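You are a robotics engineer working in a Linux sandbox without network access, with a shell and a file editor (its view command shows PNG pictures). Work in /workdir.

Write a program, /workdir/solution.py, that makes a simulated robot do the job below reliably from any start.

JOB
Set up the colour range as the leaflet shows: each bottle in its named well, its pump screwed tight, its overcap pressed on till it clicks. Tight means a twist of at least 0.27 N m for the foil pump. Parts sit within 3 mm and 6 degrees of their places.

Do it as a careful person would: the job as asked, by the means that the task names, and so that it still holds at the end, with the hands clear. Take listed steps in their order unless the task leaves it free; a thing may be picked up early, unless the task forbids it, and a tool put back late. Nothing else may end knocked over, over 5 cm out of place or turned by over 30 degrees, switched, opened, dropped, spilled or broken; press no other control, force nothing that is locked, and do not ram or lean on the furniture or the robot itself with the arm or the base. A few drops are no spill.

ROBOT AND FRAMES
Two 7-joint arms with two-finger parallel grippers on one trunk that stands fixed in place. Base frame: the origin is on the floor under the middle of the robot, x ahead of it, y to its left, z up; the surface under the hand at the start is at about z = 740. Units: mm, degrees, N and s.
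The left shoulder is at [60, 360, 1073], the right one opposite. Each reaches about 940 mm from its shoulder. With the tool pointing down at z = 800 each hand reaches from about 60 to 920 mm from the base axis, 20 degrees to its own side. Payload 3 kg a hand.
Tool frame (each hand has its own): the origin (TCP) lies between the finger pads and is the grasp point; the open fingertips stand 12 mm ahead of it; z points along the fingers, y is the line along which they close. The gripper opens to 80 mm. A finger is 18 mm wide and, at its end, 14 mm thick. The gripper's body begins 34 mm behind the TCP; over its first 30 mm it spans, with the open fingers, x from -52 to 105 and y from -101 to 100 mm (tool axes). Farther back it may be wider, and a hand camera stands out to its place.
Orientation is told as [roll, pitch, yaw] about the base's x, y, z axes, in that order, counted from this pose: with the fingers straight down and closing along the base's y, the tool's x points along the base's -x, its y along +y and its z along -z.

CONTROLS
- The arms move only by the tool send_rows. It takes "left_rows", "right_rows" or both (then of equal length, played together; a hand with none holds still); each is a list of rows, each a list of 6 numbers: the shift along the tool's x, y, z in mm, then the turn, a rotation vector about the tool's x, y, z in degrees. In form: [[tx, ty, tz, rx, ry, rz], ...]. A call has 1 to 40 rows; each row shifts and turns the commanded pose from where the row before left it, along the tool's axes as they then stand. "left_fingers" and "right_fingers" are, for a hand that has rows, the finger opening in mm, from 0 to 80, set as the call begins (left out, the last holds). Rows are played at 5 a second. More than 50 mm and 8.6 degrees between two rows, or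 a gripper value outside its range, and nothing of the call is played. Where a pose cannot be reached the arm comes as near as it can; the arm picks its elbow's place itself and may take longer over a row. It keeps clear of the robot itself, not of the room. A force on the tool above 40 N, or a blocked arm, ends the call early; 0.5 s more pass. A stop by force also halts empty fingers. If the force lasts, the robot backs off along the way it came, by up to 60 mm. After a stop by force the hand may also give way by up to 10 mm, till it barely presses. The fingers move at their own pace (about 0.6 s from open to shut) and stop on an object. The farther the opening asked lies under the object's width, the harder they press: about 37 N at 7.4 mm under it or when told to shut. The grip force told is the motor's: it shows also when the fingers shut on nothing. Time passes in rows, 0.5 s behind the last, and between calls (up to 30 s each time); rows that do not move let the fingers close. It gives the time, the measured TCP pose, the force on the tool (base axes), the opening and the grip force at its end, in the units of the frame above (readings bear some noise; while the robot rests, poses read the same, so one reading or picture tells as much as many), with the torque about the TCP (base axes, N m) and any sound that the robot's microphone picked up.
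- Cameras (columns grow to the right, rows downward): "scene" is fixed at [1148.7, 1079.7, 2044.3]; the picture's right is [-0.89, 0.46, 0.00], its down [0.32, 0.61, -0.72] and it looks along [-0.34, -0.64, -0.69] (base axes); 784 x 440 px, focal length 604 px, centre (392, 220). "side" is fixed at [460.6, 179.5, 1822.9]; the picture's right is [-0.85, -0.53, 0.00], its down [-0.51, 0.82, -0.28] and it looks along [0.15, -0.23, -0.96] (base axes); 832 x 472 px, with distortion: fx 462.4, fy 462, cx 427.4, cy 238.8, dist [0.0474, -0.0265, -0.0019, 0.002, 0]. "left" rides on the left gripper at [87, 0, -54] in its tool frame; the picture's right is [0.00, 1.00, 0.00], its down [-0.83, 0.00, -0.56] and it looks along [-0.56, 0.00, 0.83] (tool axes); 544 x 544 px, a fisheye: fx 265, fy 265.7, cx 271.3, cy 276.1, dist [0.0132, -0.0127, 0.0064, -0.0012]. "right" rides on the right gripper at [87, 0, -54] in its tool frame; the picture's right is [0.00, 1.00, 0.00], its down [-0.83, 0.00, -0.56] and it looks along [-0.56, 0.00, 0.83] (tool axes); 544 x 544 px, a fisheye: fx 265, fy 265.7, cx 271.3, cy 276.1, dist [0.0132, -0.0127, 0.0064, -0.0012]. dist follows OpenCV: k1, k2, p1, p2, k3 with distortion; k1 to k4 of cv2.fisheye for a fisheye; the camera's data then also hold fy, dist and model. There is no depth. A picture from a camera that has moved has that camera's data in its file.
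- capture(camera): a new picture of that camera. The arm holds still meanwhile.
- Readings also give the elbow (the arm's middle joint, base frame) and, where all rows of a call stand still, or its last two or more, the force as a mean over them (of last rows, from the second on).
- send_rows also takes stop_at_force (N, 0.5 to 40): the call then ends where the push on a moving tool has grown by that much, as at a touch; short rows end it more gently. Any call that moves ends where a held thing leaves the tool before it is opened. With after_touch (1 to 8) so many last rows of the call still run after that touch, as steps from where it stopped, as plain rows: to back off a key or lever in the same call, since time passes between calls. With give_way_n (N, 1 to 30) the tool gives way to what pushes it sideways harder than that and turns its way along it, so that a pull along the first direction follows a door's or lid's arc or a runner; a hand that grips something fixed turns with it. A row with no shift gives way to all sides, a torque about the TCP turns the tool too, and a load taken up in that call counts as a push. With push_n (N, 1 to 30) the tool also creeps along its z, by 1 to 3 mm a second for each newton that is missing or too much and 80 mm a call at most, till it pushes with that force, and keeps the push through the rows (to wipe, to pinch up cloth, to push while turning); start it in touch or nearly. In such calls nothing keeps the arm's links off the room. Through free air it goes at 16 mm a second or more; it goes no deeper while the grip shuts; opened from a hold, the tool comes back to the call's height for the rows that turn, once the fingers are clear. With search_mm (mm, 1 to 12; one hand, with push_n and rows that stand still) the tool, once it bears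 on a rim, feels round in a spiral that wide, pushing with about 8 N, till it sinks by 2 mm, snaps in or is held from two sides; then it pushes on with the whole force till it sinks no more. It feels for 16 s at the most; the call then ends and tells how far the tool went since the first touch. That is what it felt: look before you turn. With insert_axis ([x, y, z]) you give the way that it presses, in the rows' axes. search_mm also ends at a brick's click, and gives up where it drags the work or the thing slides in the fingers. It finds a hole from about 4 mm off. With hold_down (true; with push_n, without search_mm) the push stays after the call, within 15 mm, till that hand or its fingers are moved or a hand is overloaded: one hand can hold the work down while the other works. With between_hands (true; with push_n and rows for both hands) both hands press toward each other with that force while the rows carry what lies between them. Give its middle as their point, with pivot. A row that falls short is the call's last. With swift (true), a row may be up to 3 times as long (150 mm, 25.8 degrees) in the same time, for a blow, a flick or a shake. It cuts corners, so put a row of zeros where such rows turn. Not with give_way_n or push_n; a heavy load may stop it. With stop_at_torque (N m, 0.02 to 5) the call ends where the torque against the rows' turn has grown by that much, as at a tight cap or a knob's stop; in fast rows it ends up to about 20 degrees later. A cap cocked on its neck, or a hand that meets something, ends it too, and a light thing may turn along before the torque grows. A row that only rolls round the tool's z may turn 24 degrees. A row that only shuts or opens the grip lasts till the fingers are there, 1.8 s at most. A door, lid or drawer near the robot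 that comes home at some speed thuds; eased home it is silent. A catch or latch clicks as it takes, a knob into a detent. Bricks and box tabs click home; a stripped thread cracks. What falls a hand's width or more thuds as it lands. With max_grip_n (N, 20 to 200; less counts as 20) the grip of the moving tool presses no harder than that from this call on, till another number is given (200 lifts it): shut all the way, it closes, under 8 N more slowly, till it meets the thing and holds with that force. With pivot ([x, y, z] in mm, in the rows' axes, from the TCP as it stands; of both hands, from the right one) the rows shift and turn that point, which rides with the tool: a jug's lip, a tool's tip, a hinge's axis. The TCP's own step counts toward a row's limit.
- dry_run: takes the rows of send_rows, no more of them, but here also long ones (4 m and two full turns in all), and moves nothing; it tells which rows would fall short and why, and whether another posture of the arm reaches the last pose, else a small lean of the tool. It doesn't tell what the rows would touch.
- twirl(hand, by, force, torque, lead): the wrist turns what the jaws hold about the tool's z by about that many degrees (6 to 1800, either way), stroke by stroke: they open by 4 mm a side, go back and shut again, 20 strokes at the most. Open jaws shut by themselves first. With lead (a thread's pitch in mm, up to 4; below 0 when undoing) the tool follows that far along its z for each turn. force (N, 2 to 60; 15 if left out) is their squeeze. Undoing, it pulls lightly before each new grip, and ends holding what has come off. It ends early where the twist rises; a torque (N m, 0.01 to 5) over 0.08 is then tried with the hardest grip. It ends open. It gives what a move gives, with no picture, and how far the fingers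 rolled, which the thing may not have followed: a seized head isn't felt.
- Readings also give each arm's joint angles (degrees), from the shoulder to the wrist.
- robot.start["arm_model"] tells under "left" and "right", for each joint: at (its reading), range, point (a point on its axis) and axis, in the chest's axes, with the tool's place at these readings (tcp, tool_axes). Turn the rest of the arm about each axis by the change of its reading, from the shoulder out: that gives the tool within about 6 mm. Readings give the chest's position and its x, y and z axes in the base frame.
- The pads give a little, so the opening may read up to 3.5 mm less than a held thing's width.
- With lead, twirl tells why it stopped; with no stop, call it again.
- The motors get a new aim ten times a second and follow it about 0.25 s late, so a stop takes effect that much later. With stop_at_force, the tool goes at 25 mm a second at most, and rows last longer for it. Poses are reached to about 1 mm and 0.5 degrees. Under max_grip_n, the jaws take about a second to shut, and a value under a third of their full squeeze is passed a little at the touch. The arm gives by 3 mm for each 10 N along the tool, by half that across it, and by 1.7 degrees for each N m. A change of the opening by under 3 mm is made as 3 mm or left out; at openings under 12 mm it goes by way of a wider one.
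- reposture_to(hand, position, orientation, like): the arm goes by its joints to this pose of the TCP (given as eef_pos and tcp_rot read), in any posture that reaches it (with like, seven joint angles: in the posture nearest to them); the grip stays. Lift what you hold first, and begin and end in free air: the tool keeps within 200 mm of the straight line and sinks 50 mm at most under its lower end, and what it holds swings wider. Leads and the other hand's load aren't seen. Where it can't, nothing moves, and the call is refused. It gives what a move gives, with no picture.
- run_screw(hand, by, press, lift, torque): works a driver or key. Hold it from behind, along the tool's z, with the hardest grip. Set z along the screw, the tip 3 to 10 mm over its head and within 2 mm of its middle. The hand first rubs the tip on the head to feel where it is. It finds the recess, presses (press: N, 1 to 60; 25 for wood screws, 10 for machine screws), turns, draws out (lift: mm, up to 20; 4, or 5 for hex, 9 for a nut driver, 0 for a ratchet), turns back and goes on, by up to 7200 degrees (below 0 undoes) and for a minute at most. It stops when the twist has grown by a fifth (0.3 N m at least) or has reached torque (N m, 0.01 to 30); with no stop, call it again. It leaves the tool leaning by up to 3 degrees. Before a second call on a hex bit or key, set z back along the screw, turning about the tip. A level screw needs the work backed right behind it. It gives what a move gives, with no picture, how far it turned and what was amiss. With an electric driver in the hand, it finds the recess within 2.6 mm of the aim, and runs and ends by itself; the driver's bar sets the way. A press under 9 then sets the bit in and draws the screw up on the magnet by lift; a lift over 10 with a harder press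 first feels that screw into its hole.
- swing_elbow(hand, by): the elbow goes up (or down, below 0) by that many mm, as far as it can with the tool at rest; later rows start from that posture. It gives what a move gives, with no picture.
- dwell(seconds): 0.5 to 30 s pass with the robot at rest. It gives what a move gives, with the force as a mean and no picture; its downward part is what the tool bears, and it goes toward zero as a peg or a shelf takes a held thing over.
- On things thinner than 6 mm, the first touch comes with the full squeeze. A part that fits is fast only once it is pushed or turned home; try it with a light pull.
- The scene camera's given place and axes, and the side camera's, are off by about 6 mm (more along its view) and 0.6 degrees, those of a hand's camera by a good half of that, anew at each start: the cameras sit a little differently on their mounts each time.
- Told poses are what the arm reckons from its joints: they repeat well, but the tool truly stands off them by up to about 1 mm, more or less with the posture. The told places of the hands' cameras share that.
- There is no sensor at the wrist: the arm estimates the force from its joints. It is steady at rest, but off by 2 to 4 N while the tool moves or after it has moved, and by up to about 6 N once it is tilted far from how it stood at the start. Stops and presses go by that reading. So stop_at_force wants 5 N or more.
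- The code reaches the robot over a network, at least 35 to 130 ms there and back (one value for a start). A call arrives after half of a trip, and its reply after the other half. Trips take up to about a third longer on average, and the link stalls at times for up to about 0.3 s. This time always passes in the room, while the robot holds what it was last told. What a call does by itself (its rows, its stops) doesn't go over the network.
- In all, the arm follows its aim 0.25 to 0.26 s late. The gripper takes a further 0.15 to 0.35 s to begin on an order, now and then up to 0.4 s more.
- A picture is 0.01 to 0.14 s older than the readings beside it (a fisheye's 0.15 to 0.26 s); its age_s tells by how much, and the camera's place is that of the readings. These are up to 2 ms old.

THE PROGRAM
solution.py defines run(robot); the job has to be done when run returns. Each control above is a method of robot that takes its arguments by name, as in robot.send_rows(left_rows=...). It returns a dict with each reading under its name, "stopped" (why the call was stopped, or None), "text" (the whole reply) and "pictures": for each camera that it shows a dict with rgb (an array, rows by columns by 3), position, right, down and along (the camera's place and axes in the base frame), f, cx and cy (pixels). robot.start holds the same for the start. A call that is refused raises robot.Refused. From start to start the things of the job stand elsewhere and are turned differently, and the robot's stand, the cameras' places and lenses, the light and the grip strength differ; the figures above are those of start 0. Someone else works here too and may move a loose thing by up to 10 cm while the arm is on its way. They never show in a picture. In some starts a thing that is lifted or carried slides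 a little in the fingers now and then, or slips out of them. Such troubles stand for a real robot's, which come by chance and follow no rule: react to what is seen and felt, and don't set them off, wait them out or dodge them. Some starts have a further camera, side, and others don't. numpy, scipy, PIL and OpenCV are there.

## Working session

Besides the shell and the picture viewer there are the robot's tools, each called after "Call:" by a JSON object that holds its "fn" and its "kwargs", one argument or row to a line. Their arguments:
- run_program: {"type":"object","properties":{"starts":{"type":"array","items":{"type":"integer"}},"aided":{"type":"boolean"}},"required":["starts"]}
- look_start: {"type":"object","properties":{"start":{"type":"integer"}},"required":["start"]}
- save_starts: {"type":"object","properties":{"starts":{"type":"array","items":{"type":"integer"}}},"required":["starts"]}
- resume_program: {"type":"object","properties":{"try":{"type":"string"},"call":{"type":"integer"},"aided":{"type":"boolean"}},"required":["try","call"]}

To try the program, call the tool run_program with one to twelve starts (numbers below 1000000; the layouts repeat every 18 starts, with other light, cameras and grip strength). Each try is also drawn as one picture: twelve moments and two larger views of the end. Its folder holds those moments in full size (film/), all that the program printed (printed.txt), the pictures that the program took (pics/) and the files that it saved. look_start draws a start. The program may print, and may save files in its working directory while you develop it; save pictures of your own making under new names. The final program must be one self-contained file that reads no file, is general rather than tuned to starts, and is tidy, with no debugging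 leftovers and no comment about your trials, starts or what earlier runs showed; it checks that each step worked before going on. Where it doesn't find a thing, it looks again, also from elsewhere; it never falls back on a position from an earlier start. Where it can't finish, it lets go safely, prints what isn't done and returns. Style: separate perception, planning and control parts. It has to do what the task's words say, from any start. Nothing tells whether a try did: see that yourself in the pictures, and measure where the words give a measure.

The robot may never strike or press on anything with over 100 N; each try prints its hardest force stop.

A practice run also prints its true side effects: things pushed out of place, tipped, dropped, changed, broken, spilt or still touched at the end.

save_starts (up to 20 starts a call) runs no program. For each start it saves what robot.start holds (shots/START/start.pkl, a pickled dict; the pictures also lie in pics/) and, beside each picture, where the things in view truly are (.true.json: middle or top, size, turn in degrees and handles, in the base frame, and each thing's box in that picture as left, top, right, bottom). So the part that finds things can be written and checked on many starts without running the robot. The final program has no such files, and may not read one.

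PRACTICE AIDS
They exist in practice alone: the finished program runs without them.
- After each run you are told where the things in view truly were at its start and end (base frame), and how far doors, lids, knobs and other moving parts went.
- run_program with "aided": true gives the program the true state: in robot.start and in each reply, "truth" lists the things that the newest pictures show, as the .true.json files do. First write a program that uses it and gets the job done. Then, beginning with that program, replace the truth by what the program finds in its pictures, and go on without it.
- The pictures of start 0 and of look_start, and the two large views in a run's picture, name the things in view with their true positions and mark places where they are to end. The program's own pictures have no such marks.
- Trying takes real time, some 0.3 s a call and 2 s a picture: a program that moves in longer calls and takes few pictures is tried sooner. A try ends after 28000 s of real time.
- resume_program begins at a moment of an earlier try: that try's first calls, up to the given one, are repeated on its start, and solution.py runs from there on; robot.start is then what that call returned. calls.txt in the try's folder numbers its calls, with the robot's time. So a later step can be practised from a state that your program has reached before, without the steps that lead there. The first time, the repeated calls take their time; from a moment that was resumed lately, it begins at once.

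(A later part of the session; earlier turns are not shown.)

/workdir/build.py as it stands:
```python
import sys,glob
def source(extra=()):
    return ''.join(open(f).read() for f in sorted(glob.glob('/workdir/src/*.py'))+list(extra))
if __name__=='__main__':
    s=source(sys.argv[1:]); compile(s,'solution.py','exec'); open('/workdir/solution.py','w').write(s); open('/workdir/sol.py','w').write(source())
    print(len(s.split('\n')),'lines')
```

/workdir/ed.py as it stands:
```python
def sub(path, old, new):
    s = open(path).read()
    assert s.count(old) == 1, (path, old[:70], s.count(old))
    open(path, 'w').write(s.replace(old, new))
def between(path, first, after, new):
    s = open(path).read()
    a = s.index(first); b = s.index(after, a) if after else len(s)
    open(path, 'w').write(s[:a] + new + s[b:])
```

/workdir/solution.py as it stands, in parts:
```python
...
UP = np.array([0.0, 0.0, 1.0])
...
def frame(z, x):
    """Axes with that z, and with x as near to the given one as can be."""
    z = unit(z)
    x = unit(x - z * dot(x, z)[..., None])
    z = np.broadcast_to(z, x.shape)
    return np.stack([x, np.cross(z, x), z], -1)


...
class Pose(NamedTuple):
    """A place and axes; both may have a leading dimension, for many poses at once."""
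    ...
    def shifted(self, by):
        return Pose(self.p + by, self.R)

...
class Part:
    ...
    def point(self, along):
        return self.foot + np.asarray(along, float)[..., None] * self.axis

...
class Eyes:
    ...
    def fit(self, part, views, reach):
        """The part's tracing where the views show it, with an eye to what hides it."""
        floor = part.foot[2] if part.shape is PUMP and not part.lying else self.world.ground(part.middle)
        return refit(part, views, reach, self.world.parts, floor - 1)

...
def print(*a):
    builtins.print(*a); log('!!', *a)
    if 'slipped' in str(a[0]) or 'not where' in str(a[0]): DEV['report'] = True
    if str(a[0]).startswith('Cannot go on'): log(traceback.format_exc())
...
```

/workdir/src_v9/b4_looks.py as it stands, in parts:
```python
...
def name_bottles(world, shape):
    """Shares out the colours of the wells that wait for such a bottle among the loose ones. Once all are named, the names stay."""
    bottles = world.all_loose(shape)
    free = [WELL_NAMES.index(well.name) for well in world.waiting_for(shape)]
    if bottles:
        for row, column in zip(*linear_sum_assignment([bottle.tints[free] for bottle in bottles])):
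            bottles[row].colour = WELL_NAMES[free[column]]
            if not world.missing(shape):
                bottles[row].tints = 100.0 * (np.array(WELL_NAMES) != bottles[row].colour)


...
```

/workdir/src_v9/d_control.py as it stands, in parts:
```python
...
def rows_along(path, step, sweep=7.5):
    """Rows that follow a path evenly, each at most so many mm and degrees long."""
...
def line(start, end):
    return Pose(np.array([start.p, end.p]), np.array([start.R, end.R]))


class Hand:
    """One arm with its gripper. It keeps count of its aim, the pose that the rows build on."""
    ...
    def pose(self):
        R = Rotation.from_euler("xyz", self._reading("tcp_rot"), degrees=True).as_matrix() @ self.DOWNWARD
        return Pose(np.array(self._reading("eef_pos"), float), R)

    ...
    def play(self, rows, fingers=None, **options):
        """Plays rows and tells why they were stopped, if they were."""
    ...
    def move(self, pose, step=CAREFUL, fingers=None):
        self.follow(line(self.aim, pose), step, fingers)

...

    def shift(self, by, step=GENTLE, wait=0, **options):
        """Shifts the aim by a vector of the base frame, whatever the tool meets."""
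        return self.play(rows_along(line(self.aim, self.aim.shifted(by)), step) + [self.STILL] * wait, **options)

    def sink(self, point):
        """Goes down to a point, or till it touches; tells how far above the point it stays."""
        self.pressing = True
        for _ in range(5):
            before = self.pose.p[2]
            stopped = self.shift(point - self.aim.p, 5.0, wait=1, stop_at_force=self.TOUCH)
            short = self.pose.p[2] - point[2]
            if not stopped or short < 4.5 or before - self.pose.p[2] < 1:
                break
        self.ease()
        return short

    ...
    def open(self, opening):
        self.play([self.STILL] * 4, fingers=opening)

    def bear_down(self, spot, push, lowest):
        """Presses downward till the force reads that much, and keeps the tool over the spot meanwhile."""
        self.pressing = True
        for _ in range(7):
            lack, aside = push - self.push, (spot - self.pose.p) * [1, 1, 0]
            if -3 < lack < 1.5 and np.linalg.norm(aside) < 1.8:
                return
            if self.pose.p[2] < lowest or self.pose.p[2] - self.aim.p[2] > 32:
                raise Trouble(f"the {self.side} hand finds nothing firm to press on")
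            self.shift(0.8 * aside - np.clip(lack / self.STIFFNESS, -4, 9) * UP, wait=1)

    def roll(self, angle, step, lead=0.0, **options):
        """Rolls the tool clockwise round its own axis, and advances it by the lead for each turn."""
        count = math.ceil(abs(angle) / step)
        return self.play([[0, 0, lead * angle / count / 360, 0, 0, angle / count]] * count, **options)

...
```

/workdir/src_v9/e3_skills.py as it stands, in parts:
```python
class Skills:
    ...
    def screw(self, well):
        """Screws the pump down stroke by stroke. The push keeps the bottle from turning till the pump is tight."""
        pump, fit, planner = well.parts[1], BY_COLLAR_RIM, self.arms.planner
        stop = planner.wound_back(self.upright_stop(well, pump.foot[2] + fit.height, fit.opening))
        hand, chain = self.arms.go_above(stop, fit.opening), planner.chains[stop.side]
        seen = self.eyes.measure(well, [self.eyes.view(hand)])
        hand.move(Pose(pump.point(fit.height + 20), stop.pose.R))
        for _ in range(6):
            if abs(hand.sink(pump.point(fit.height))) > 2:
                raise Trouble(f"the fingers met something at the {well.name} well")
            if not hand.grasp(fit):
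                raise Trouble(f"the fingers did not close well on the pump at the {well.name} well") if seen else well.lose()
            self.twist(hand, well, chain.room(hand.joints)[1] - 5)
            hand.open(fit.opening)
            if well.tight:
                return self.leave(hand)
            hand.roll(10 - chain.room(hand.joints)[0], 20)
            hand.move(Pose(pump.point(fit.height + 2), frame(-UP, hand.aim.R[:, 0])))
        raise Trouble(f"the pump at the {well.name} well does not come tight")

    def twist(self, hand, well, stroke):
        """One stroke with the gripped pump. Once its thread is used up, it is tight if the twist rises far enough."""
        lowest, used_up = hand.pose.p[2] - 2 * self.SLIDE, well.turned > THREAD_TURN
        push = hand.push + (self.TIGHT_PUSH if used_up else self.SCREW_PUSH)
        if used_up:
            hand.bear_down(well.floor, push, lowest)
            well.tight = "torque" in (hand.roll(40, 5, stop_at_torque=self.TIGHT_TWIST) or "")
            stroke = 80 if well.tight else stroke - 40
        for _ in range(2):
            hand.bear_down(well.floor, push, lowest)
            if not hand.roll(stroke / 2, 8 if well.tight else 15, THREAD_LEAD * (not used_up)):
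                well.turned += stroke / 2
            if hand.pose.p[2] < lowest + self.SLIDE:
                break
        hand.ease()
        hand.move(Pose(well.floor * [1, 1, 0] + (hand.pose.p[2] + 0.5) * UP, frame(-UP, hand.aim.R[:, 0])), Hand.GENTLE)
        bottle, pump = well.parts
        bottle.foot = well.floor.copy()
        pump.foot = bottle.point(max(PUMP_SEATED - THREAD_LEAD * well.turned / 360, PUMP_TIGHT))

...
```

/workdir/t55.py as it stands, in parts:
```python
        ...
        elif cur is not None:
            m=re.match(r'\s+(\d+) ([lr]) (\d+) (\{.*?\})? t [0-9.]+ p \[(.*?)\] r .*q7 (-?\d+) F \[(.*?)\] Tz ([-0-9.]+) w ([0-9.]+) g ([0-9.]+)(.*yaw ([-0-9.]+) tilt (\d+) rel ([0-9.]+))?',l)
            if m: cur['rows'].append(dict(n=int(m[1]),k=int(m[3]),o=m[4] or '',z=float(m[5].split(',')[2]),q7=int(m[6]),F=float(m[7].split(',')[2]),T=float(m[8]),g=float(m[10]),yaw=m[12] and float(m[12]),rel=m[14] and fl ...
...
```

```bash
cd /workdir && f=runs/045_start165/log.txt; s='s/ t [0-9.]+ p/ p/; s/bottle.*yaw/yaw/; s/\(right hand\): the force on the tool//'; sed -n '607,612p;676,681p' $f | sed -E "$s" | cut -c1-250; echo; f=runs/045_start138/log.txt; n=$(grep -n "^   752 r" $f | cut -d: -f1); sed -n "$((n-5)),$((n+32))p" $f | sed -E "$s" | cut -c1-220; sed -n 975,980p runs/045_start165/log.txt | cut -c1-330
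```

```text
   578 r 4 {'n': 200.0, 'fingers': 0.0} p [605.5, -192.8, 889.9] r [   0.   -0. -179.] q7 -169 F [2.4, 0.1, 0.6] Tz 0.2 w 26.3 g 28.4 pump [605.0, -194.0, 831.0] yaw -75.0 tilt 0 rel 191.0 
   579 r 4  p [607.1, -192.3, 889.5] r [   0.    0. -179.] q7 -169 F [0.4, -0.4, 17.7] Tz -0.01 w 26.3 g 28.3 pump [606.0, -193.0, 830.0] yaw -75.0 tilt 1 rel 191.0 
   580 r 4  p [608.1, -192.2, 889.8] r [  -0.    1. -179.] q7 -168 F [0.0, 0.9, 3.3] Tz 0.01 w 26.3 g 28.5 pump [607.0, -193.0, 831.0] yaw -75.0 tilt 1 rel 190.0 ['stopped in row 4  passed its limit at 47 N (the readings are from after the stop); the
   581 r 4  p [608.1, -192.3, 889.5] r [  -0.    1. -179.] q7 -168 F [-0.8, -0.4, 18.6] Tz 0.09 w 26.3 g 28.2 pump [607.0, -193.0, 830.0] yaw -75.0 tilt 1 rel 191.0 
   582 r 4  p [607.6, -192.4, 889.3] r [  -0.    2. -179.] q7 -168 F [0.5, -0.6, 32.5] Tz 0.1 w 26.3 g 28.4 pump [607.0, -193.0, 830.0] yaw -75.0 tilt 1 rel 191.0 
   583 r 2  p [606.9, -192.6, 889.1] r [  -0.    2. -179.] q7 -168 F [1.7, -0.4, 33.9] Tz 0.09 w 26.3 g 28.5 pump [607.0, -193.0, 830.0] yaw -75.0 tilt 0 rel 190.0 
   642 r 4 {'n': 20.0, 'fingers': 0.0} p [605.4, -256.6, 894.7] r [   0.   -0. -158.] q7 -182 F [-0.2, 0.9, 0.7] Tz 0.2 w 26.5 g 19.0 pump [605.0, -258.0, 835.0] yaw 98.0 tilt 0 rel 203.0 
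   643 r 4 {'n': 200.0, 'fingers': 0.0} p [605.4, -256.7, 894.8] r [   0.   -0. -158.] q7 -182 F [-0.2, 0.8, 0.7] Tz 0.2 w 26.3 g 28.6 pump [605.0, -258.0, 835.0] yaw 98.0 tilt 0 rel 203.0 
   644 r 4  p [607.0, -256.3, 894.3] r [   0.    0. -158.] q7 -181 F [-1.1, 1.5, 16.1] Tz 0.17 w 26.3 g 27.7 pump [606.0, -258.0, 835.0] yaw 98.0 tilt 1 rel 203.0 
   645 r 3  p [608.3, -256.2, 894.6] r [   0.    1. -158.] q7 -181 F [0.1, 0.3, 4.0] Tz 0.18 w 26.3 g 28.4 pump [607.0, -257.0, 835.0] yaw 98.0 tilt 1 rel 203.0 ['stopped in row 3  passed its limit at 40 N (the readings are from after the stop); the 
   646 r 4  p [608.4, -256.1, 894.2] r [   0.    1. -158.] q7 -181 F [-0.8, 0.3, 18.8] Tz 0.15 w 26.3 g 28.8 pump [607.0, -257.0, 835.0] yaw 98.0 tilt 1 rel 203.0 
   647 r 3  p [607.9, -256.1, 894.0] r [   0.    1. -158.] q7 -181 F [-0.8, 2.1, 30.6] Tz 0.14 w 26.3 g 28.3 pump [607.0, -257.0, 835.0] yaw 99.0 tilt 0 rel 204.0 

   747 r 4 {'n': 20.0, 'fingers': 0.0} p [655.5, -158.5, 890.2] r [  -0.    0. -170.] q7 -170 F [0.7, -1.5, 0.2] Tz 0.12 w 26.5 g 16.8 pump [656.0, -158.0, 831.0] yaw -166.0 tilt 0 rel 86.0 
   748 r 4 {'n': 200.0, 'fingers': 0.0} p [655.5, -158.5, 890.2] r [  -0.    0. -170.] q7 -170 F [0.8, -1.4, 0.1] Tz 0.12 w 26.2 g 27.9 pump [656.0, -158.0, 831.0] yaw -166.0 tilt 0 rel 86.0 
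   749 r 4  p [656.1, -157.4, 890.3] r [   0.    0. -170.] q7 -169 F [-2.0, -2.4, 14.6] Tz 0.06 w 26.2 g 27.2 pump [657.0, -157.0, 831.0] yaw -166.0 tilt 0 rel 86.0 
   750 r 4  p [657.0, -157.5, 890.1] r [  -0.    1. -170.] q7 -169 F [-2.7, -1.8, 29.3] Tz 0.09 w 26.2 g 27.3 pump [657.0, -157.0, 831.0] yaw -166.0 tilt 1 rel 86.0 
   751 r 2  p [656.1, -157.6, 889.5] r [  -0.    1. -170.] q7 -170 F [-3.1, -1.1, 32.8] Tz 0.1 w 26.0 g 27.1 pump [657.0, -157.0, 830.0] yaw -165.0 tilt 0 rel 87.0 
   752 r 8 {'torque': 0.3} p [657.0, -157.5, 889.6] r [   0.    1. -172.] q7 -166 F [1.0, -1.0, 1.4] Tz 0.05 w 26.0 g 27.2 pump [657.0, -157.0, 831.0] yaw -168.0 tilt 0 rel 86.0 ['stopped in row 3  passed its limit at 40
   753 r 4  p [656.7, -157.4, 889.5] r [   0.    2. -172.] q7 -166 F [-1.1, -1.4, 15.6] Tz 0.09 w 26.0 g 26.8 pump [657.0, -157.0, 831.0] yaw -168.0 tilt 0 rel 86.0 
   754 r 4  p [657.5, -156.6, 889.8] r [   0.    2. -172.] q7 -166 F [0.2, 0.1, 2.1] Tz 0.05 w 26.0 g 27.1 pump [658.0, -157.0, 831.0] yaw -168.0 tilt 1 rel 86.0 ['stopped in row 3  passed its limit at 40 N (the readings
   755 r 4  p [657.0, -157.2, 889.6] r [  -0.    2. -172.] q7 -166 F [-1.5, -0.4, 15.9] Tz 0.05 w 26.0 g 26.9 pump [657.0, -157.0, 831.0] yaw -168.0 tilt 0 rel 86.0 
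   756 r 4  p [657.1, -157.3, 889.4] r [  -0.    3. -172.] q7 -166 F [-4.4, -1.0, 31.3] Tz 0.05 w 26.0 g 26.5 pump [657.0, -157.0, 830.0] yaw -168.0 tilt 0 rel 86.0 
   757 r 2  p [656.5, -157.5, 889.3] r [  -0.    3. -172.] q7 -166 F [-1.4, -0.4, 31.6] Tz 0.02 w 26.0 g 26.5 pump [657.0, -157.0, 830.0] yaw -168.0 tilt 0 rel 86.0 
   758 r 2  p [656.0, -157.6, 889.5] r [  -0.    3. -172.] q7 -166 F [1.2, 0.8, 32.2] Tz 0.02 w 26.0 g 27.2 pump [657.0, -157.0, 830.0] yaw -168.0 tilt 0 rel 86.0 
   759 r 8  p [657.0, -157.5, 888.8] r [-3. -1. 70.] q7 -58 F [3.8, 1.9, 32.8] Tz 0.19 w 26.0 g 26.8 pump [657.0, -158.0, 831.0] yaw 81.0 tilt 1 rel 87.0 
   760 r 2  p [655.8, -158.4, 888.8] r [-3. -2. 70.] q7 -58 F [5.6, 1.6, 33.6] Tz 0.04 w 26.0 g 26.8 pump [656.0, -159.0, 831.0] yaw 80.0 tilt 1 rel 87.0 
   761 r 8  p [653.2, -159.8, 881.0] r [  2.  -2. -48.] q7 48 F [1.6, 1.4, 22.2] Tz 0.2 w 26.5 g 27.6 pump [655.0, -159.0, 831.0] yaw -5.0 tilt 2 rel 87.0 
   762 r 2  p [653.6, -159.9, 881.1] r [  2.  -1. -48.] q7 48 F [0.7, 0.1, 2.8] Tz 0.09 w 26.5 g 27.8 pump [655.0, -160.0, 831.0] yaw -5.0 tilt 2 rel 88.0 
   763 r 1  p [655.2, -159.4, 881.1] r [  0.  -0. -48.] q7 49 F [2.3, -0.9, 0.5] Tz 0.01 w 26.5 g 27.3 pump [655.0, -159.0, 831.0] yaw -5.0 tilt 1 rel 88.0 
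   764 r 4 {'fingers': 41.0} p [655.4, -159.0, 881.0] r [ -0.   0. -48.] q7 49 F [-0.3, -0.5, -1.1] Tz -0.01 w 41.4 g 0.1 pump [655.0, -158.0, 831.0] yaw -5.0 tilt 0 rel 88.0 
   765 r 12  p [655.4, -158.6, 881.2] r [   0.    0. -168.] q7 -171 F [0.7, -1.8, 0.1] Tz 0.13 w 41.4 g 0.0 pump [655.0, -158.0, 831.0] yaw -5.0 tilt 0 rel 88.0 
   766 r 1  p [655.5, -158.6, 891.4] r [  -0.   -0. -168.] q7 -172 F [0.7, -1.0, -0.2] Tz 0.1 w 41.4 g 0.1 pump [655.0, -158.0, 831.0] yaw -5.0 tilt 0 rel 88.0 
   767 r 2 {'force': 7.0} p [655.0, -158.3, 889.7] r [  -0.   -0. -168.] q7 -171 F [0.3, -1.3, -0.3] Tz 0.17 w 41.4 g 0.0 pump [655.0, -158.0, 831.0] yaw -5.0 tilt 0 rel 88.0 
   768 r 4 {'n': 20.0, 'fingers': 0.0} p [655.0, -158.3, 889.7] r [  -0.   -0. -168.] q7 -171 F [0.3, -1.2, -0.2] Tz 0.16 w 26.0 g 15.9 pump [655.0, -158.0, 831.0] yaw -5.0 tilt 0 rel 88.0 
   769 r 4 {'n': 200.0, 'fingers': 0.0} p [655.0, -158.3, 889.7] r [  -0.   -0. -168.] q7 -171 F [0.4, -1.3, 0.0] Tz 0.16 w 25.8 g 27.7 pump [655.0, -158.0, 831.0] yaw -5.0 tilt 0 rel 88.0 
   770 r 4  p [656.8, -157.7, 889.8] r [  -0.   -0. -168.] q7 -171 F [-2.3, -2.5, 16.1] Tz 0.14 w 25.8 g 28.0 pump [656.0, -157.0, 831.0] yaw -5.0 tilt 1 rel 88.0 
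   771 r 4  p [656.8, -157.5, 889.7] r [  -0.    0. -168.] q7 -171 F [-4.1, -4.2, 30.3] Tz 0.15 w 25.8 g 27.5 pump [657.0, -157.0, 831.0] yaw -5.0 tilt 1 rel 88.0 
   772 r 2  p [656.5, -157.7, 889.6] r [  -0.    1. -168.] q7 -171 F [-3.6, -2.7, 30.7] Tz 0.17 w 25.8 g 27.5 pump [657.0, -157.0, 830.0] yaw -5.0 tilt 0 rel 88.0 
   773 r 2  p [655.9, -157.6, 889.4] r [  -0.    1. -168.] q7 -171 F [-3.3, -0.6, 32.7] Tz 0.14 w 25.8 g 27.7 pump [657.0, -157.0, 830.0] yaw -5.0 tilt 0 rel 88.0 
   774 r 8 {'torque': 0.3} p [657.0, -157.3, 889.6] r [ -0.   1. 165.] q7 -146 F [-1.5, 0.5, 2.1] Tz 0.09 w 25.8 g 27.6 pump [657.0, -157.0, 831.0] yaw -32.0 tilt 0 rel 88.0 ['stopped in row 7 (right hand): the torque gr
   775 r 4  p [656.6, -157.3, 889.5] r [ -0.   1. 165.] q7 -146 F [-0.5, 1.1, 15.1] Tz 0.07 w 25.8 g 27.7 pump [657.0, -157.0, 831.0] yaw -32.0 tilt 0 rel 88.0 
   776 r 4  p [656.8, -157.4, 889.4] r [ -0.   1. 165.] q7 -145 F [-4.8, -0.2, 31.6] Tz 0.06 w 25.8 g 27.9 pump [657.0, -157.0, 830.0] yaw -32.0 tilt 0 rel 88.0 
   777 r 2  p [656.7, -157.4, 889.4] r [ -0.   2. 165.] q7 -145 F [-1.9, 0.1, 32.7] Tz 0.08 w 25.8 g 27.1 pump [657.0, -157.0, 830.0] yaw -32.0 tilt 0 rel 88.0 
   778 r 5  p [656.8, -157.5, 889.1] r [ -2.   1. 125.] q7 -108 F [-2.3, -1.9, 33.8] Tz 0.15 w 25.9 g 27.6 pump [657.0, -158.0, 830.0] yaw -71.0 tilt 0 rel 88.0 
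   779 r 5  p [657.1, -157.6, 889.1] r [-2. -0. 86.] q7 -73 F [1.5, 0.0, 32.8] Tz 0.26 w 25.9 g 28.6 pump [657.0, -158.0, 830.0] yaw -110.0 tilt 0 rel 88.0 
   780 r 4  p [657.5, -157.8, 889.3] r [-1. -0. 85.] q7 -72 F [2.1, -0.9, 2.5] Tz 0.06 w 25.9 g 27.8 pump [657.0, -158.0, 831.0] yaw -111.0 tilt 1 rel 88.0 
   781 r 1  p [655.7, -158.5, 889.3] r [-1.  0. 85.] q7 -72 F [3.6, 0.3, -0.2] Tz -0.01 w 25.9 g 28.4 pump [656.0, -158.0, 831.0] yaw -111.0 tilt 1 rel 88.0 
   782 r 4 {'fingers': 41.0} p [654.3, -158.4, 889.3] r [-0.  0. 85.] q7 -72 F [1.3, -0.1, -0.4] Tz 0.01 w 40.9 g 0.0 pump [655.0, -157.0, 831.0] yaw -111.0 tilt 1 rel 87.0 
   783 r 4  p [654.8, -158.8, 934.1] r [-0.  0. 85.] q7 -71 F [1.0, -0.1, -1.0] Tz -0.02 w 40.9 g 0.0 pump [656.0, -157.0, 831.0] yaw -111.0 tilt 0 rel 87.0 
> fit_cap black
   933 l 19  t 1281.5 p [419.5, -375.3, 985.3] r [  0. -20. -65.] q7 8 F [1.3, 2.6, -1.2] Tz 0.11 w 41.9 g 0.0  
   above left q [ 50.  47.  21.  69. -20.  47.   8.] elbow [220.8, 123.9, 1231.2] cost 1.4
   pic 139 left
   937 l 9  t 1284.0 p [416.4, -375.4, 977.0] r [ -1. -18. -56.] q7 17 F [1.1, 0.9, -1.2] Tz 0.09 w 41.9 g 0.1  ['left hand out of reach, approached as far as the arm can: row 2 (row 2: the arm would meet the other arm; short by 5.0 mm and 5.0 degrees)']
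!! the left arm did not get through: None; doing without that view
   939 l 18  t 1288.5 p [424.6, -354.0, 930.2] r [-0. 40. 65.] q7 98 F [1.5, 1.6, -0.3] Tz 0.09 w 41.9 g 0.0  
```

```bash
cd /workdir && python - <<'E'
from ed import *
between('src/d_control.py','    def shift(self, by','    def sink(self','''    def steer(self, pose, step, wait=0, **options):
        """Takes the aim straight to a pose, whatever the tool meets."""
        return self.play(rows_along(line(self.aim, pose), step) + [self.STILL] * wait, **options)

    def shift(self, by, step=GENTLE, wait=0, **options):
        return self.steer(self.aim.shifted(by), step, wait, **options)

    def upright_at(self, place):
        return Pose(place, frame(-UP, self.aim.R[:, 0]))

''')
sub('src/d_control.py','''            self.shift(0.8 * aside - np.clip(lack / self.STIFFNESS, -4, 9) * UP, wait=1)
''','''            self.steer(self.upright_at(self.aim.p + 0.8 * aside - np.clip(lack / self.STIFFNESS, -4, 9) * UP), 2.0, wait=1)
''')
sub('src/d_control.py','and keeps the tool over the spot meanwhile','and keeps the tool upright over the spot meanwhile')
sub('src/e3_skills.py','hand.move(Pose(pump.point(fit.height + 2), frame(-UP, hand.aim.R[:, 0])))','hand.move(hand.upright_at(pump.point(fit.height + 2)))')
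sub('src/e3_skills.py','hand.move(Pose(well.floor * [1, 1, 0] + (hand.pose.p[2] + 0.5) * UP, frame(-UP, hand.aim.R[:, 0])), Hand.GENTLE)','hand.move(hand.upright_at(well.floor * [1, 1, 0] + (hand.pose.p[2] + 0.5) * UP), Hand.GENTLE)')
sub('src/e3_skills.py','''            well.tight = "torque" in (hand.roll(40, 5, stop_at_torque=self.TIGHT_TWIST) or "")
            stroke = 80 if well.tight else stroke - 40
''','''            stopped = hand.roll(40, 5, stop_at_torque=self.TIGHT_TWIST)
            well.tight = "torque" in (stopped or "")
            stroke = 80 if stopped else stroke - 40
''')
E
python build.py; export OMP_NUM_THREADS=1; python jobsim.py 6 | sed -E 's/\[[^]]*\]//g' | cut -c1-200; awk '{ if (length($0)>130) print FILENAME": "FNR": "length($0) }' src/*.py; python -m pyflakes solution.py 2>&1 | head; python - <<'E'
import ast,re,collections
s=open('/workdir/solution.py').read(); t=ast.parse(s)
words=collections.Counter(n.id if isinstance(n,ast.Name) else n.attr for n in ast.walk(t) if isinstance(n,(ast.Name,ast.Attribute)) and isinstance(n.ctx,ast.Load))
defs={n.name for n in ast.walk(t) if isinstance(n,(ast.FunctionDef,ast.ClassDef))}|{n.id if isinstance(n,ast.Name) else n.attr for n in ast.walk(t) if isinstance(n,(ast.Name,ast.Attribute)) and isinstance(n.ctx,ast.Store)}|{a.asname or a.name for n in ast.walk(t) if isinstance(n,(ast.Import,ast.ImportFrom)) for a in n.names}
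print(sorted(d for d in defs if not words[d]))
E
```

```text
2656 lines
6 b b b b b p p RP p p p RP o o o RP o o !!The colour range is set up. rows 2635 calls 370 bad 0 t 15
src/b4_looks.py: 28: 131
python3.13: No module named pyflakes
['_', '__str__', 'run']
```

```bash
cd /workdir && cat src/b1_view.py src/b3_leaflet.py
```

```text
# ======================================================================================
# Perception: pictures, the station, the cameras' mounts, and the parts
# ======================================================================================

class View:
    """A picture with its camera. Of a hand's camera, it also knows what the hand itself hides."""

    def __init__(self, picture, tool=None, opening=80.0, load=None):
        self.rgb = np.ascontiguousarray(picture["rgb"])
        axes = np.array([picture["right"], picture["down"], picture["along"]], float).T
        self.told = Pose(np.array(picture["position"], float), Rotation.from_matrix(axes).as_matrix())
        self.pose = self.told
        self.tool, self.opening = tool, opening
        self.loads = [] if load is None else [load.carried_by(tool)]
        self.focal = np.array([picture["f"], picture.get("fy", picture["f"])])
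        self.centre = np.array([picture["cx"], picture["cy"]])
        self.fisheye = picture.get("model") == "fisheye"
        self.distortion = np.array(picture.get("dist", np.zeros(5)), float)
        self.valid = self._unhidden(opening)
        self._edges = {}

    def mounted(self, error):
        """The camera's pose, given how it is shifted (mm) and turned (degrees) on its mount."""
        return Pose(self.told.outer(error[:3]), self.told.R @ Rotation.from_rotvec(error[3:], degrees=True).as_matrix())

    def from_tool(self):
        """The same view, told in the tool's frame, with nothing held in the way."""
        view = copy.copy(self)
        view.pose, view.loads = Pose(self.tool.inner(self.pose.p), self.tool.R.T @ self.pose.R), []
        return view

    def project(self, points, pose=None):
        local = (self.pose if pose is None else pose).inner(points)
        x, y, z, k = local[..., 0], local[..., 1], local[..., 2], self.distortion
        if self.fisheye:
            off_axis = np.hypot(x, y) + 1e-9
            angle = np.arctan2(off_axis, z)
            square = np.minimum(angle * angle, 2.5)
            scale = angle * (1 + square * (k[0] + square * (k[1] + square * (k[2] + square * k[3])))) / off_axis
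        else:
            z = np.maximum(z, 1.0)
            square = np.minimum((x * x + y * y) / (z * z), 1.5)
            scale = (1 + square * (k[0] + square * k[1])) / z
        return np.stack([x * scale, y * scale], -1) * self.focal + self.centre

    def _unhidden(self, opening):
        valid = np.full(self.rgb.shape[:2], 1, np.uint8)
        if self.fisheye:
            rim = ndimage.binary_opening(self.rgb.max(2) < 6, iterations=2, border_value=1)
            rows, columns = np.indices(valid.shape)
            valid[rim & (np.hypot(columns - self.centre[0], rows - self.centre[1]) > 270)] = 0
            valid = cv2.erode(valid, np.ones((9, 9), np.uint8))
        if self.tool is not None:
            for block in finger_blocks(opening):
                corners = self.project(self.tool.outer(grid(*block)))
                cv2.fillConvexPoly(valid, cv2.convexHull(corners.astype(np.int32)), 0)
            palm = self.project(self.tool.outer(grid([20], np.linspace(-200, 200, 41), [-33])))
            cv2.fillPoly(valid, [np.vstack([palm, [[900, 900], [-400, 900]]]).astype(np.int32)], 0)
            valid = cv2.erode(valid, np.ones((11, 11), np.uint8))
        valid[[0, -1]] = 0
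        valid[:, [0, -1]] = 0
        return valid

    def sees(self, pixels):
        cells = np.rint(pixels).astype(np.intp)
        height, width = self.valid.shape
        return self.valid[np.clip(cells[..., 1], 0, height - 1), np.clip(cells[..., 0], 0, width - 1)] > 0

    @staticmethod
    def sample(image, pixels):
        """The image's values at pixel places of any shape."""
        flat = pixels.reshape(-1, 2).astype(np.float32)
        block = np.zeros((-(-len(flat) // 1024) * 1024, 2), np.float32)
        block[:len(flat)] = flat
        values = cv2.remap(image, block.reshape(-1, 1024, 2), None, cv2.INTER_LINEAR, borderMode=cv2.BORDER_REPLICATE)
        return values.reshape(-1, *image.shape[2:])[:len(flat)].reshape(*pixels.shape[:-1], *image.shape[2:])

    def grey(self, blur=0.7):
        return cv2.GaussianBlur(self.rgb.astype(np.float32).mean(2), (0, 0), blur)

    def edges(self, blur):
        """Each pixel's edge as a vector at twice its normal's angle; its length is up to 1, faint or strong."""
        if blur not in self._edges:
            smooth = cv2.GaussianBlur(np.sqrt(self.rgb.astype(np.float32) + 12), (0, 0), blur)
            dx, dy = cv2.Scharr(smooth, -1, 1, 0), cv2.Scharr(smooth, -1, 0, 1)
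            doubled = np.stack([(dx * dx - dy * dy).sum(2), (2 * dx * dy).sum(2)], -1)
            strength = np.sqrt(np.linalg.norm(doubled, axis=-1)) + 1e-6
            grain = np.quantile(strength[self.valid > 0], 0.3)
            nearby = cv2.GaussianBlur(cv2.dilate(strength, np.ones((5, 5), np.uint8)), (0, 0), 1.0)
            self._edges[blur] = doubled / (strength * (np.maximum(nearby, strength) + 4 * grain))[..., None]
        return self._edges[blur]

    def support(self, points, tangents, blur):
        """How well the picture shows an edge along each tangent (-1 to 1), and which points it can see."""
        pixels = self.project(points)
        along = self.project(points + tangents) - pixels
        edge = self.sample(self.edges(blur), pixels)
        x, y = along[..., 0], along[..., 1]
        return (edge[..., 0] * (y * y - x * x) - edge[..., 1] * 2 * x * y) / (x * x + y * y + 1e-9), self.sees(pixels)


def plinth_pattern(yaw, cell):
    """The plinth's top as seen from above: bright, with dark wells, on a dark mat."""
    x, y = np.meshgrid(np.arange(-140, 141, cell), np.arange(-196, 197, cell), indexing="ij")
    local = np.stack([x, y, np.zeros_like(x)], -1) @ turn(UP, yaw)
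    in_well = (np.linalg.norm(local[..., None, :] - WELLS, axis=-1) < WELL_RADIUS).any(-1)
    return (PLINTH.holds(local) & ~in_well).astype(np.float32), PLINTH.holds(local, 14).astype(np.float32)


def locate_station(views):
    """The rough pose of the station, or None: where the views best match the plinth's pattern."""
    cell = 4.0
    xs, ys = np.arange(150, 1200, cell), np.arange(-800, 800, cell)
    plane = grid(xs, ys, [PLINTH_HEIGHT]).reshape(len(xs), len(ys), 3)
    flats = []
    for view in views:
        pixels = view.project(plane)
        flats.append(np.log(view.sample(view.grey(), pixels) + 20))
    best, station = 0.0, None
    for yaw in np.arange(-27.0, 28.0, 3.0):
        pattern, mask = plinth_pattern(yaw, cell)
        matches = [cv2.matchTemplate(flat, pattern, cv2.TM_CCOEFF_NORMED, mask=mask) for flat in flats]
        matches = [ndimage.maximum_filter(np.where(np.abs(m) <= 1, m, 0), 3).clip(0) for m in matches]
        score = ndimage.gaussian_filter(sum(match ** 3 for match in matches), 1.0)
        row, column = np.unravel_index(score.argmax(), score.shape)
        if score[row, column] > best:
            best = score[row, column]
            station = Pose(plane[row + pattern.shape[0] // 2, column + pattern.shape[1] // 2], turn(UP, yaw))
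    return station if best > 0.3 else None


class Edges(NamedTuple):
    """Points on edges between bright and dark: the edge's direction at each, and the way to its dark side."""
    points: np.ndarray
    along: np.ndarray
    darker: np.ndarray

    def carried_by(self, pose):
        return Edges(pose.outer(self.points), self.along @ pose.R.T, self.darker @ pose.R.T)


def straight_edges(corners, spacing, dark):
    """The edges from corner to corner, which turn dark toward the given point."""
    pieces = []
    for a, b in itertools.pairwise(corners):
        points = a + np.linspace(0.1, 0.9, int(np.linalg.norm(b - a) / spacing))[:, None] * (b - a)
        pieces.append((points, np.tile(unit(b - a), (len(points), 1)), unit(dark - points)))
    return Edges(*map(np.vstack, zip(*pieces)))


def plinth_edges():
    """The rim of the plinth's top and those of its wells, in the station's frame."""
    rim = straight_edges([*PLINTH.corners, PLINTH.corners[0]], 12, np.zeros(3))
    circle = heading(np.arange(0, 360, 15))
    wells = [(well + WELL_RADIUS * circle, np.cross(circle, UP), -circle) for well in WELLS]
    return Edges(*map(np.vstack, zip(rim._replace(darker=-rim.darker), *wells)))


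def pad_edges(opening):
    """The outlines of both black finger pads, in the tool's frame."""
    pads = [(PAD_OUTLINE + [0, opening / 2, 0]) * [1, sign, 1] for sign in (1, -1)]
    return Edges(*map(np.vstack, zip(*(straight_edges(pad, 0.6, pad[:-1].mean(0) * [1, 0.9, 1]) for pad in pads))))


def find_steps(view, pose, edges, reach):
    """Near each point of the edges, the place in the picture where it turns dark most sharply; its normal; if it does."""
    pixels = view.project(edges.points, pose)
    along = unit(view.project(edges.points + 0.5 * edges.along, pose) - pixels)
    normal = along[:, ::-1] * [1, -1]
    normal *= np.sign(dot(view.project(edges.points + 0.5 * edges.darker, pose) - pixels, normal))[:, None]
    offsets = np.arange(-reach - 1, reach + 1.01, 0.5)
    profile = view.sample(view.grey(), pixels[:, None] + normal[:, None] * offsets[:, None])
    fall = profile[:, :-2] - profile[:, 2:]
    peak, each = fall[:, 1:-1].argmax(1) + 1, np.arange(len(pixels))
    before, at, after = fall[each, peak - 1], fall[each, peak], fall[each, peak + 1]
    fine = np.clip(0.5 * (before - after) / np.minimum(before - 2 * at + after, -1e-6), -1, 1)
    return pixels + normal * (offsets[peak + 1] + 0.5 * fine)[:, None], normal, at > 4


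def calibrate(station, views):
    """Fits the station's pose and each hand camera's mount to the plinth and the finger pads in {side: views}.

    Returns the station, the mounts' errors, and each view's misfit in pixels.
    """
    plinth = plinth_edges()
    shots = [(slice(4 + 6 * i, 10 + 6 * i), view, pad_edges(view.opening).carried_by(view.tool))
             for i, side in enumerate(views) for view in views[side]]
    x = np.r_[station.p, bearing(station.R[:, 0]), np.zeros(6 * len(views))]
    spread = np.tile([4, 4, 6, 0.3, 0.3, 0.3], len(views))

    def misfits(x):
        rims = Pose(x[:3], turn(UP, x[3])).outer(plinth.points)
        return [dot(view.project(np.vstack([rims, pads.points]), view.mounted(x[mount])) - found, normal)[used]
                for (mount, view, pads), (found, normal, used) in zip(shots, steps)]

    for stage, reach in enumerate((14, 10, 6, 3, 3, 2, 2)):
        rims, steps = plinth.carried_by(Pose(x[:3], turn(UP, x[3]))), []
        for mount, view, pads in shots:
            far, near = (find_steps(view, view.mounted(x[mount]), *both) for both in ((rims, reach), (pads, 3 * reach)))
            found, normal, used = map(np.concatenate, zip(far, near))
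            steps.append((found, normal, used & np.r_[view.sees(far[0]), np.full(len(pads.points), stage > 2)]))
        # The views tell the height only weakly: where they agree with the table's known height, it is kept.
        free = np.ones(len(x))
        if reach <= 2 and abs(x[2] - PLINTH_HEIGHT) < 4:
            x[2], free[2] = PLINTH_HEIGHT, 0
        x = x + free * least_squares(
            lambda step: np.concatenate(misfits(x + free * step) + [(x + step)[4:] / spread]), 0 * x,
            loss="soft_l1" if stage < 4 else "cauchy", f_scale=0.5).x
    mounts = {side: x[4 + 6 * i:10 + 6 * i] for i, side in enumerate(views)}
    return Pose(x[:3], turn(UP, x[3])), mounts, [np.median(np.abs(m)) if len(m) > 30 else np.inf for m in misfits(x)]


def locate_leaflet(station, views):
    """The pose of the middle of the leaflet's lower edge (x points away behind it), or None."""
    rise = np.array([math.sin(math.radians(LEAFLET_LEAN)), 0, math.cos(math.radians(LEAFLET_LEAN))])
    sideways = np.array([0.0, 1.0, 0.0])
    width, height = np.linspace(-0.46, 0.46, 9) * LEAFLET_WIDTH, np.linspace(0.05, 0.95, 8) * LEAFLET_HEIGHT
    points = np.vstack([np.outer(width, sideways) + up * rise for up in (0, LEAFLET_HEIGHT)] +
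                       [np.outer(height, rise) + side * LEAFLET_WIDTH / 2 * sideways for side in (1, -1)])
    tangents = np.vstack([np.tile(sideways, (2 * len(width), 1)), np.tile(rise, (2 * len(height), 1))])

    def poses(x):
        return Pose(station.outer(np.c_[x[:, :2], np.full(len(x), TABLE.top + LEAFLET_LEDGE)]), station.R @ turn(UP, x[:, 2]))

    def score(x):
        at = poses(x)
        edge, along = at.outer(points), tangents @ np.swapaxes(at.R, 1, 2)
        supports = [view.support(edge, along, SOFT) for view in views]
        return sum((s.clip(0) * seen).sum(1) for s, seen in supports) / (sum(seen.sum(1) for _, seen in supports) + 40)

    coarse = grid(np.arange(100, 300, 5), np.arange(-200, 200, 6), np.arange(-24, 25, 2))
    scores = np.concatenate([score(block) for block in np.array_split(coarse, 12)])
    best, quality = max((climb(score, x, [5, 5, 2], 3) for x in coarse[np.argsort(-scores)[:12]]), key=lambda fit: fit[1])
    return poses(best[None]).at(0) if quality > 0.35 else None
```

```bash
cd /workdir && python - <<'E'
from ed import *
sub('src/b4_looks.py','"""Shares out the colours of the wells that wait for such a bottle among the loose ones. Once all are named, the names stay."""','"""Shares out the colours of the waiting wells among the loose bottles. Once all are named, the names stay."""')
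E
python build.py && python -c "import solution" && grep -ciE "truth|debug|DEV\b" solution.py; rm -rf src_v10; cp -r src src_v10; md5sum solution.py
```

```text
2656 lines
0
f0350aa8b2b86419c5d0968b991bc701  solution.py
```

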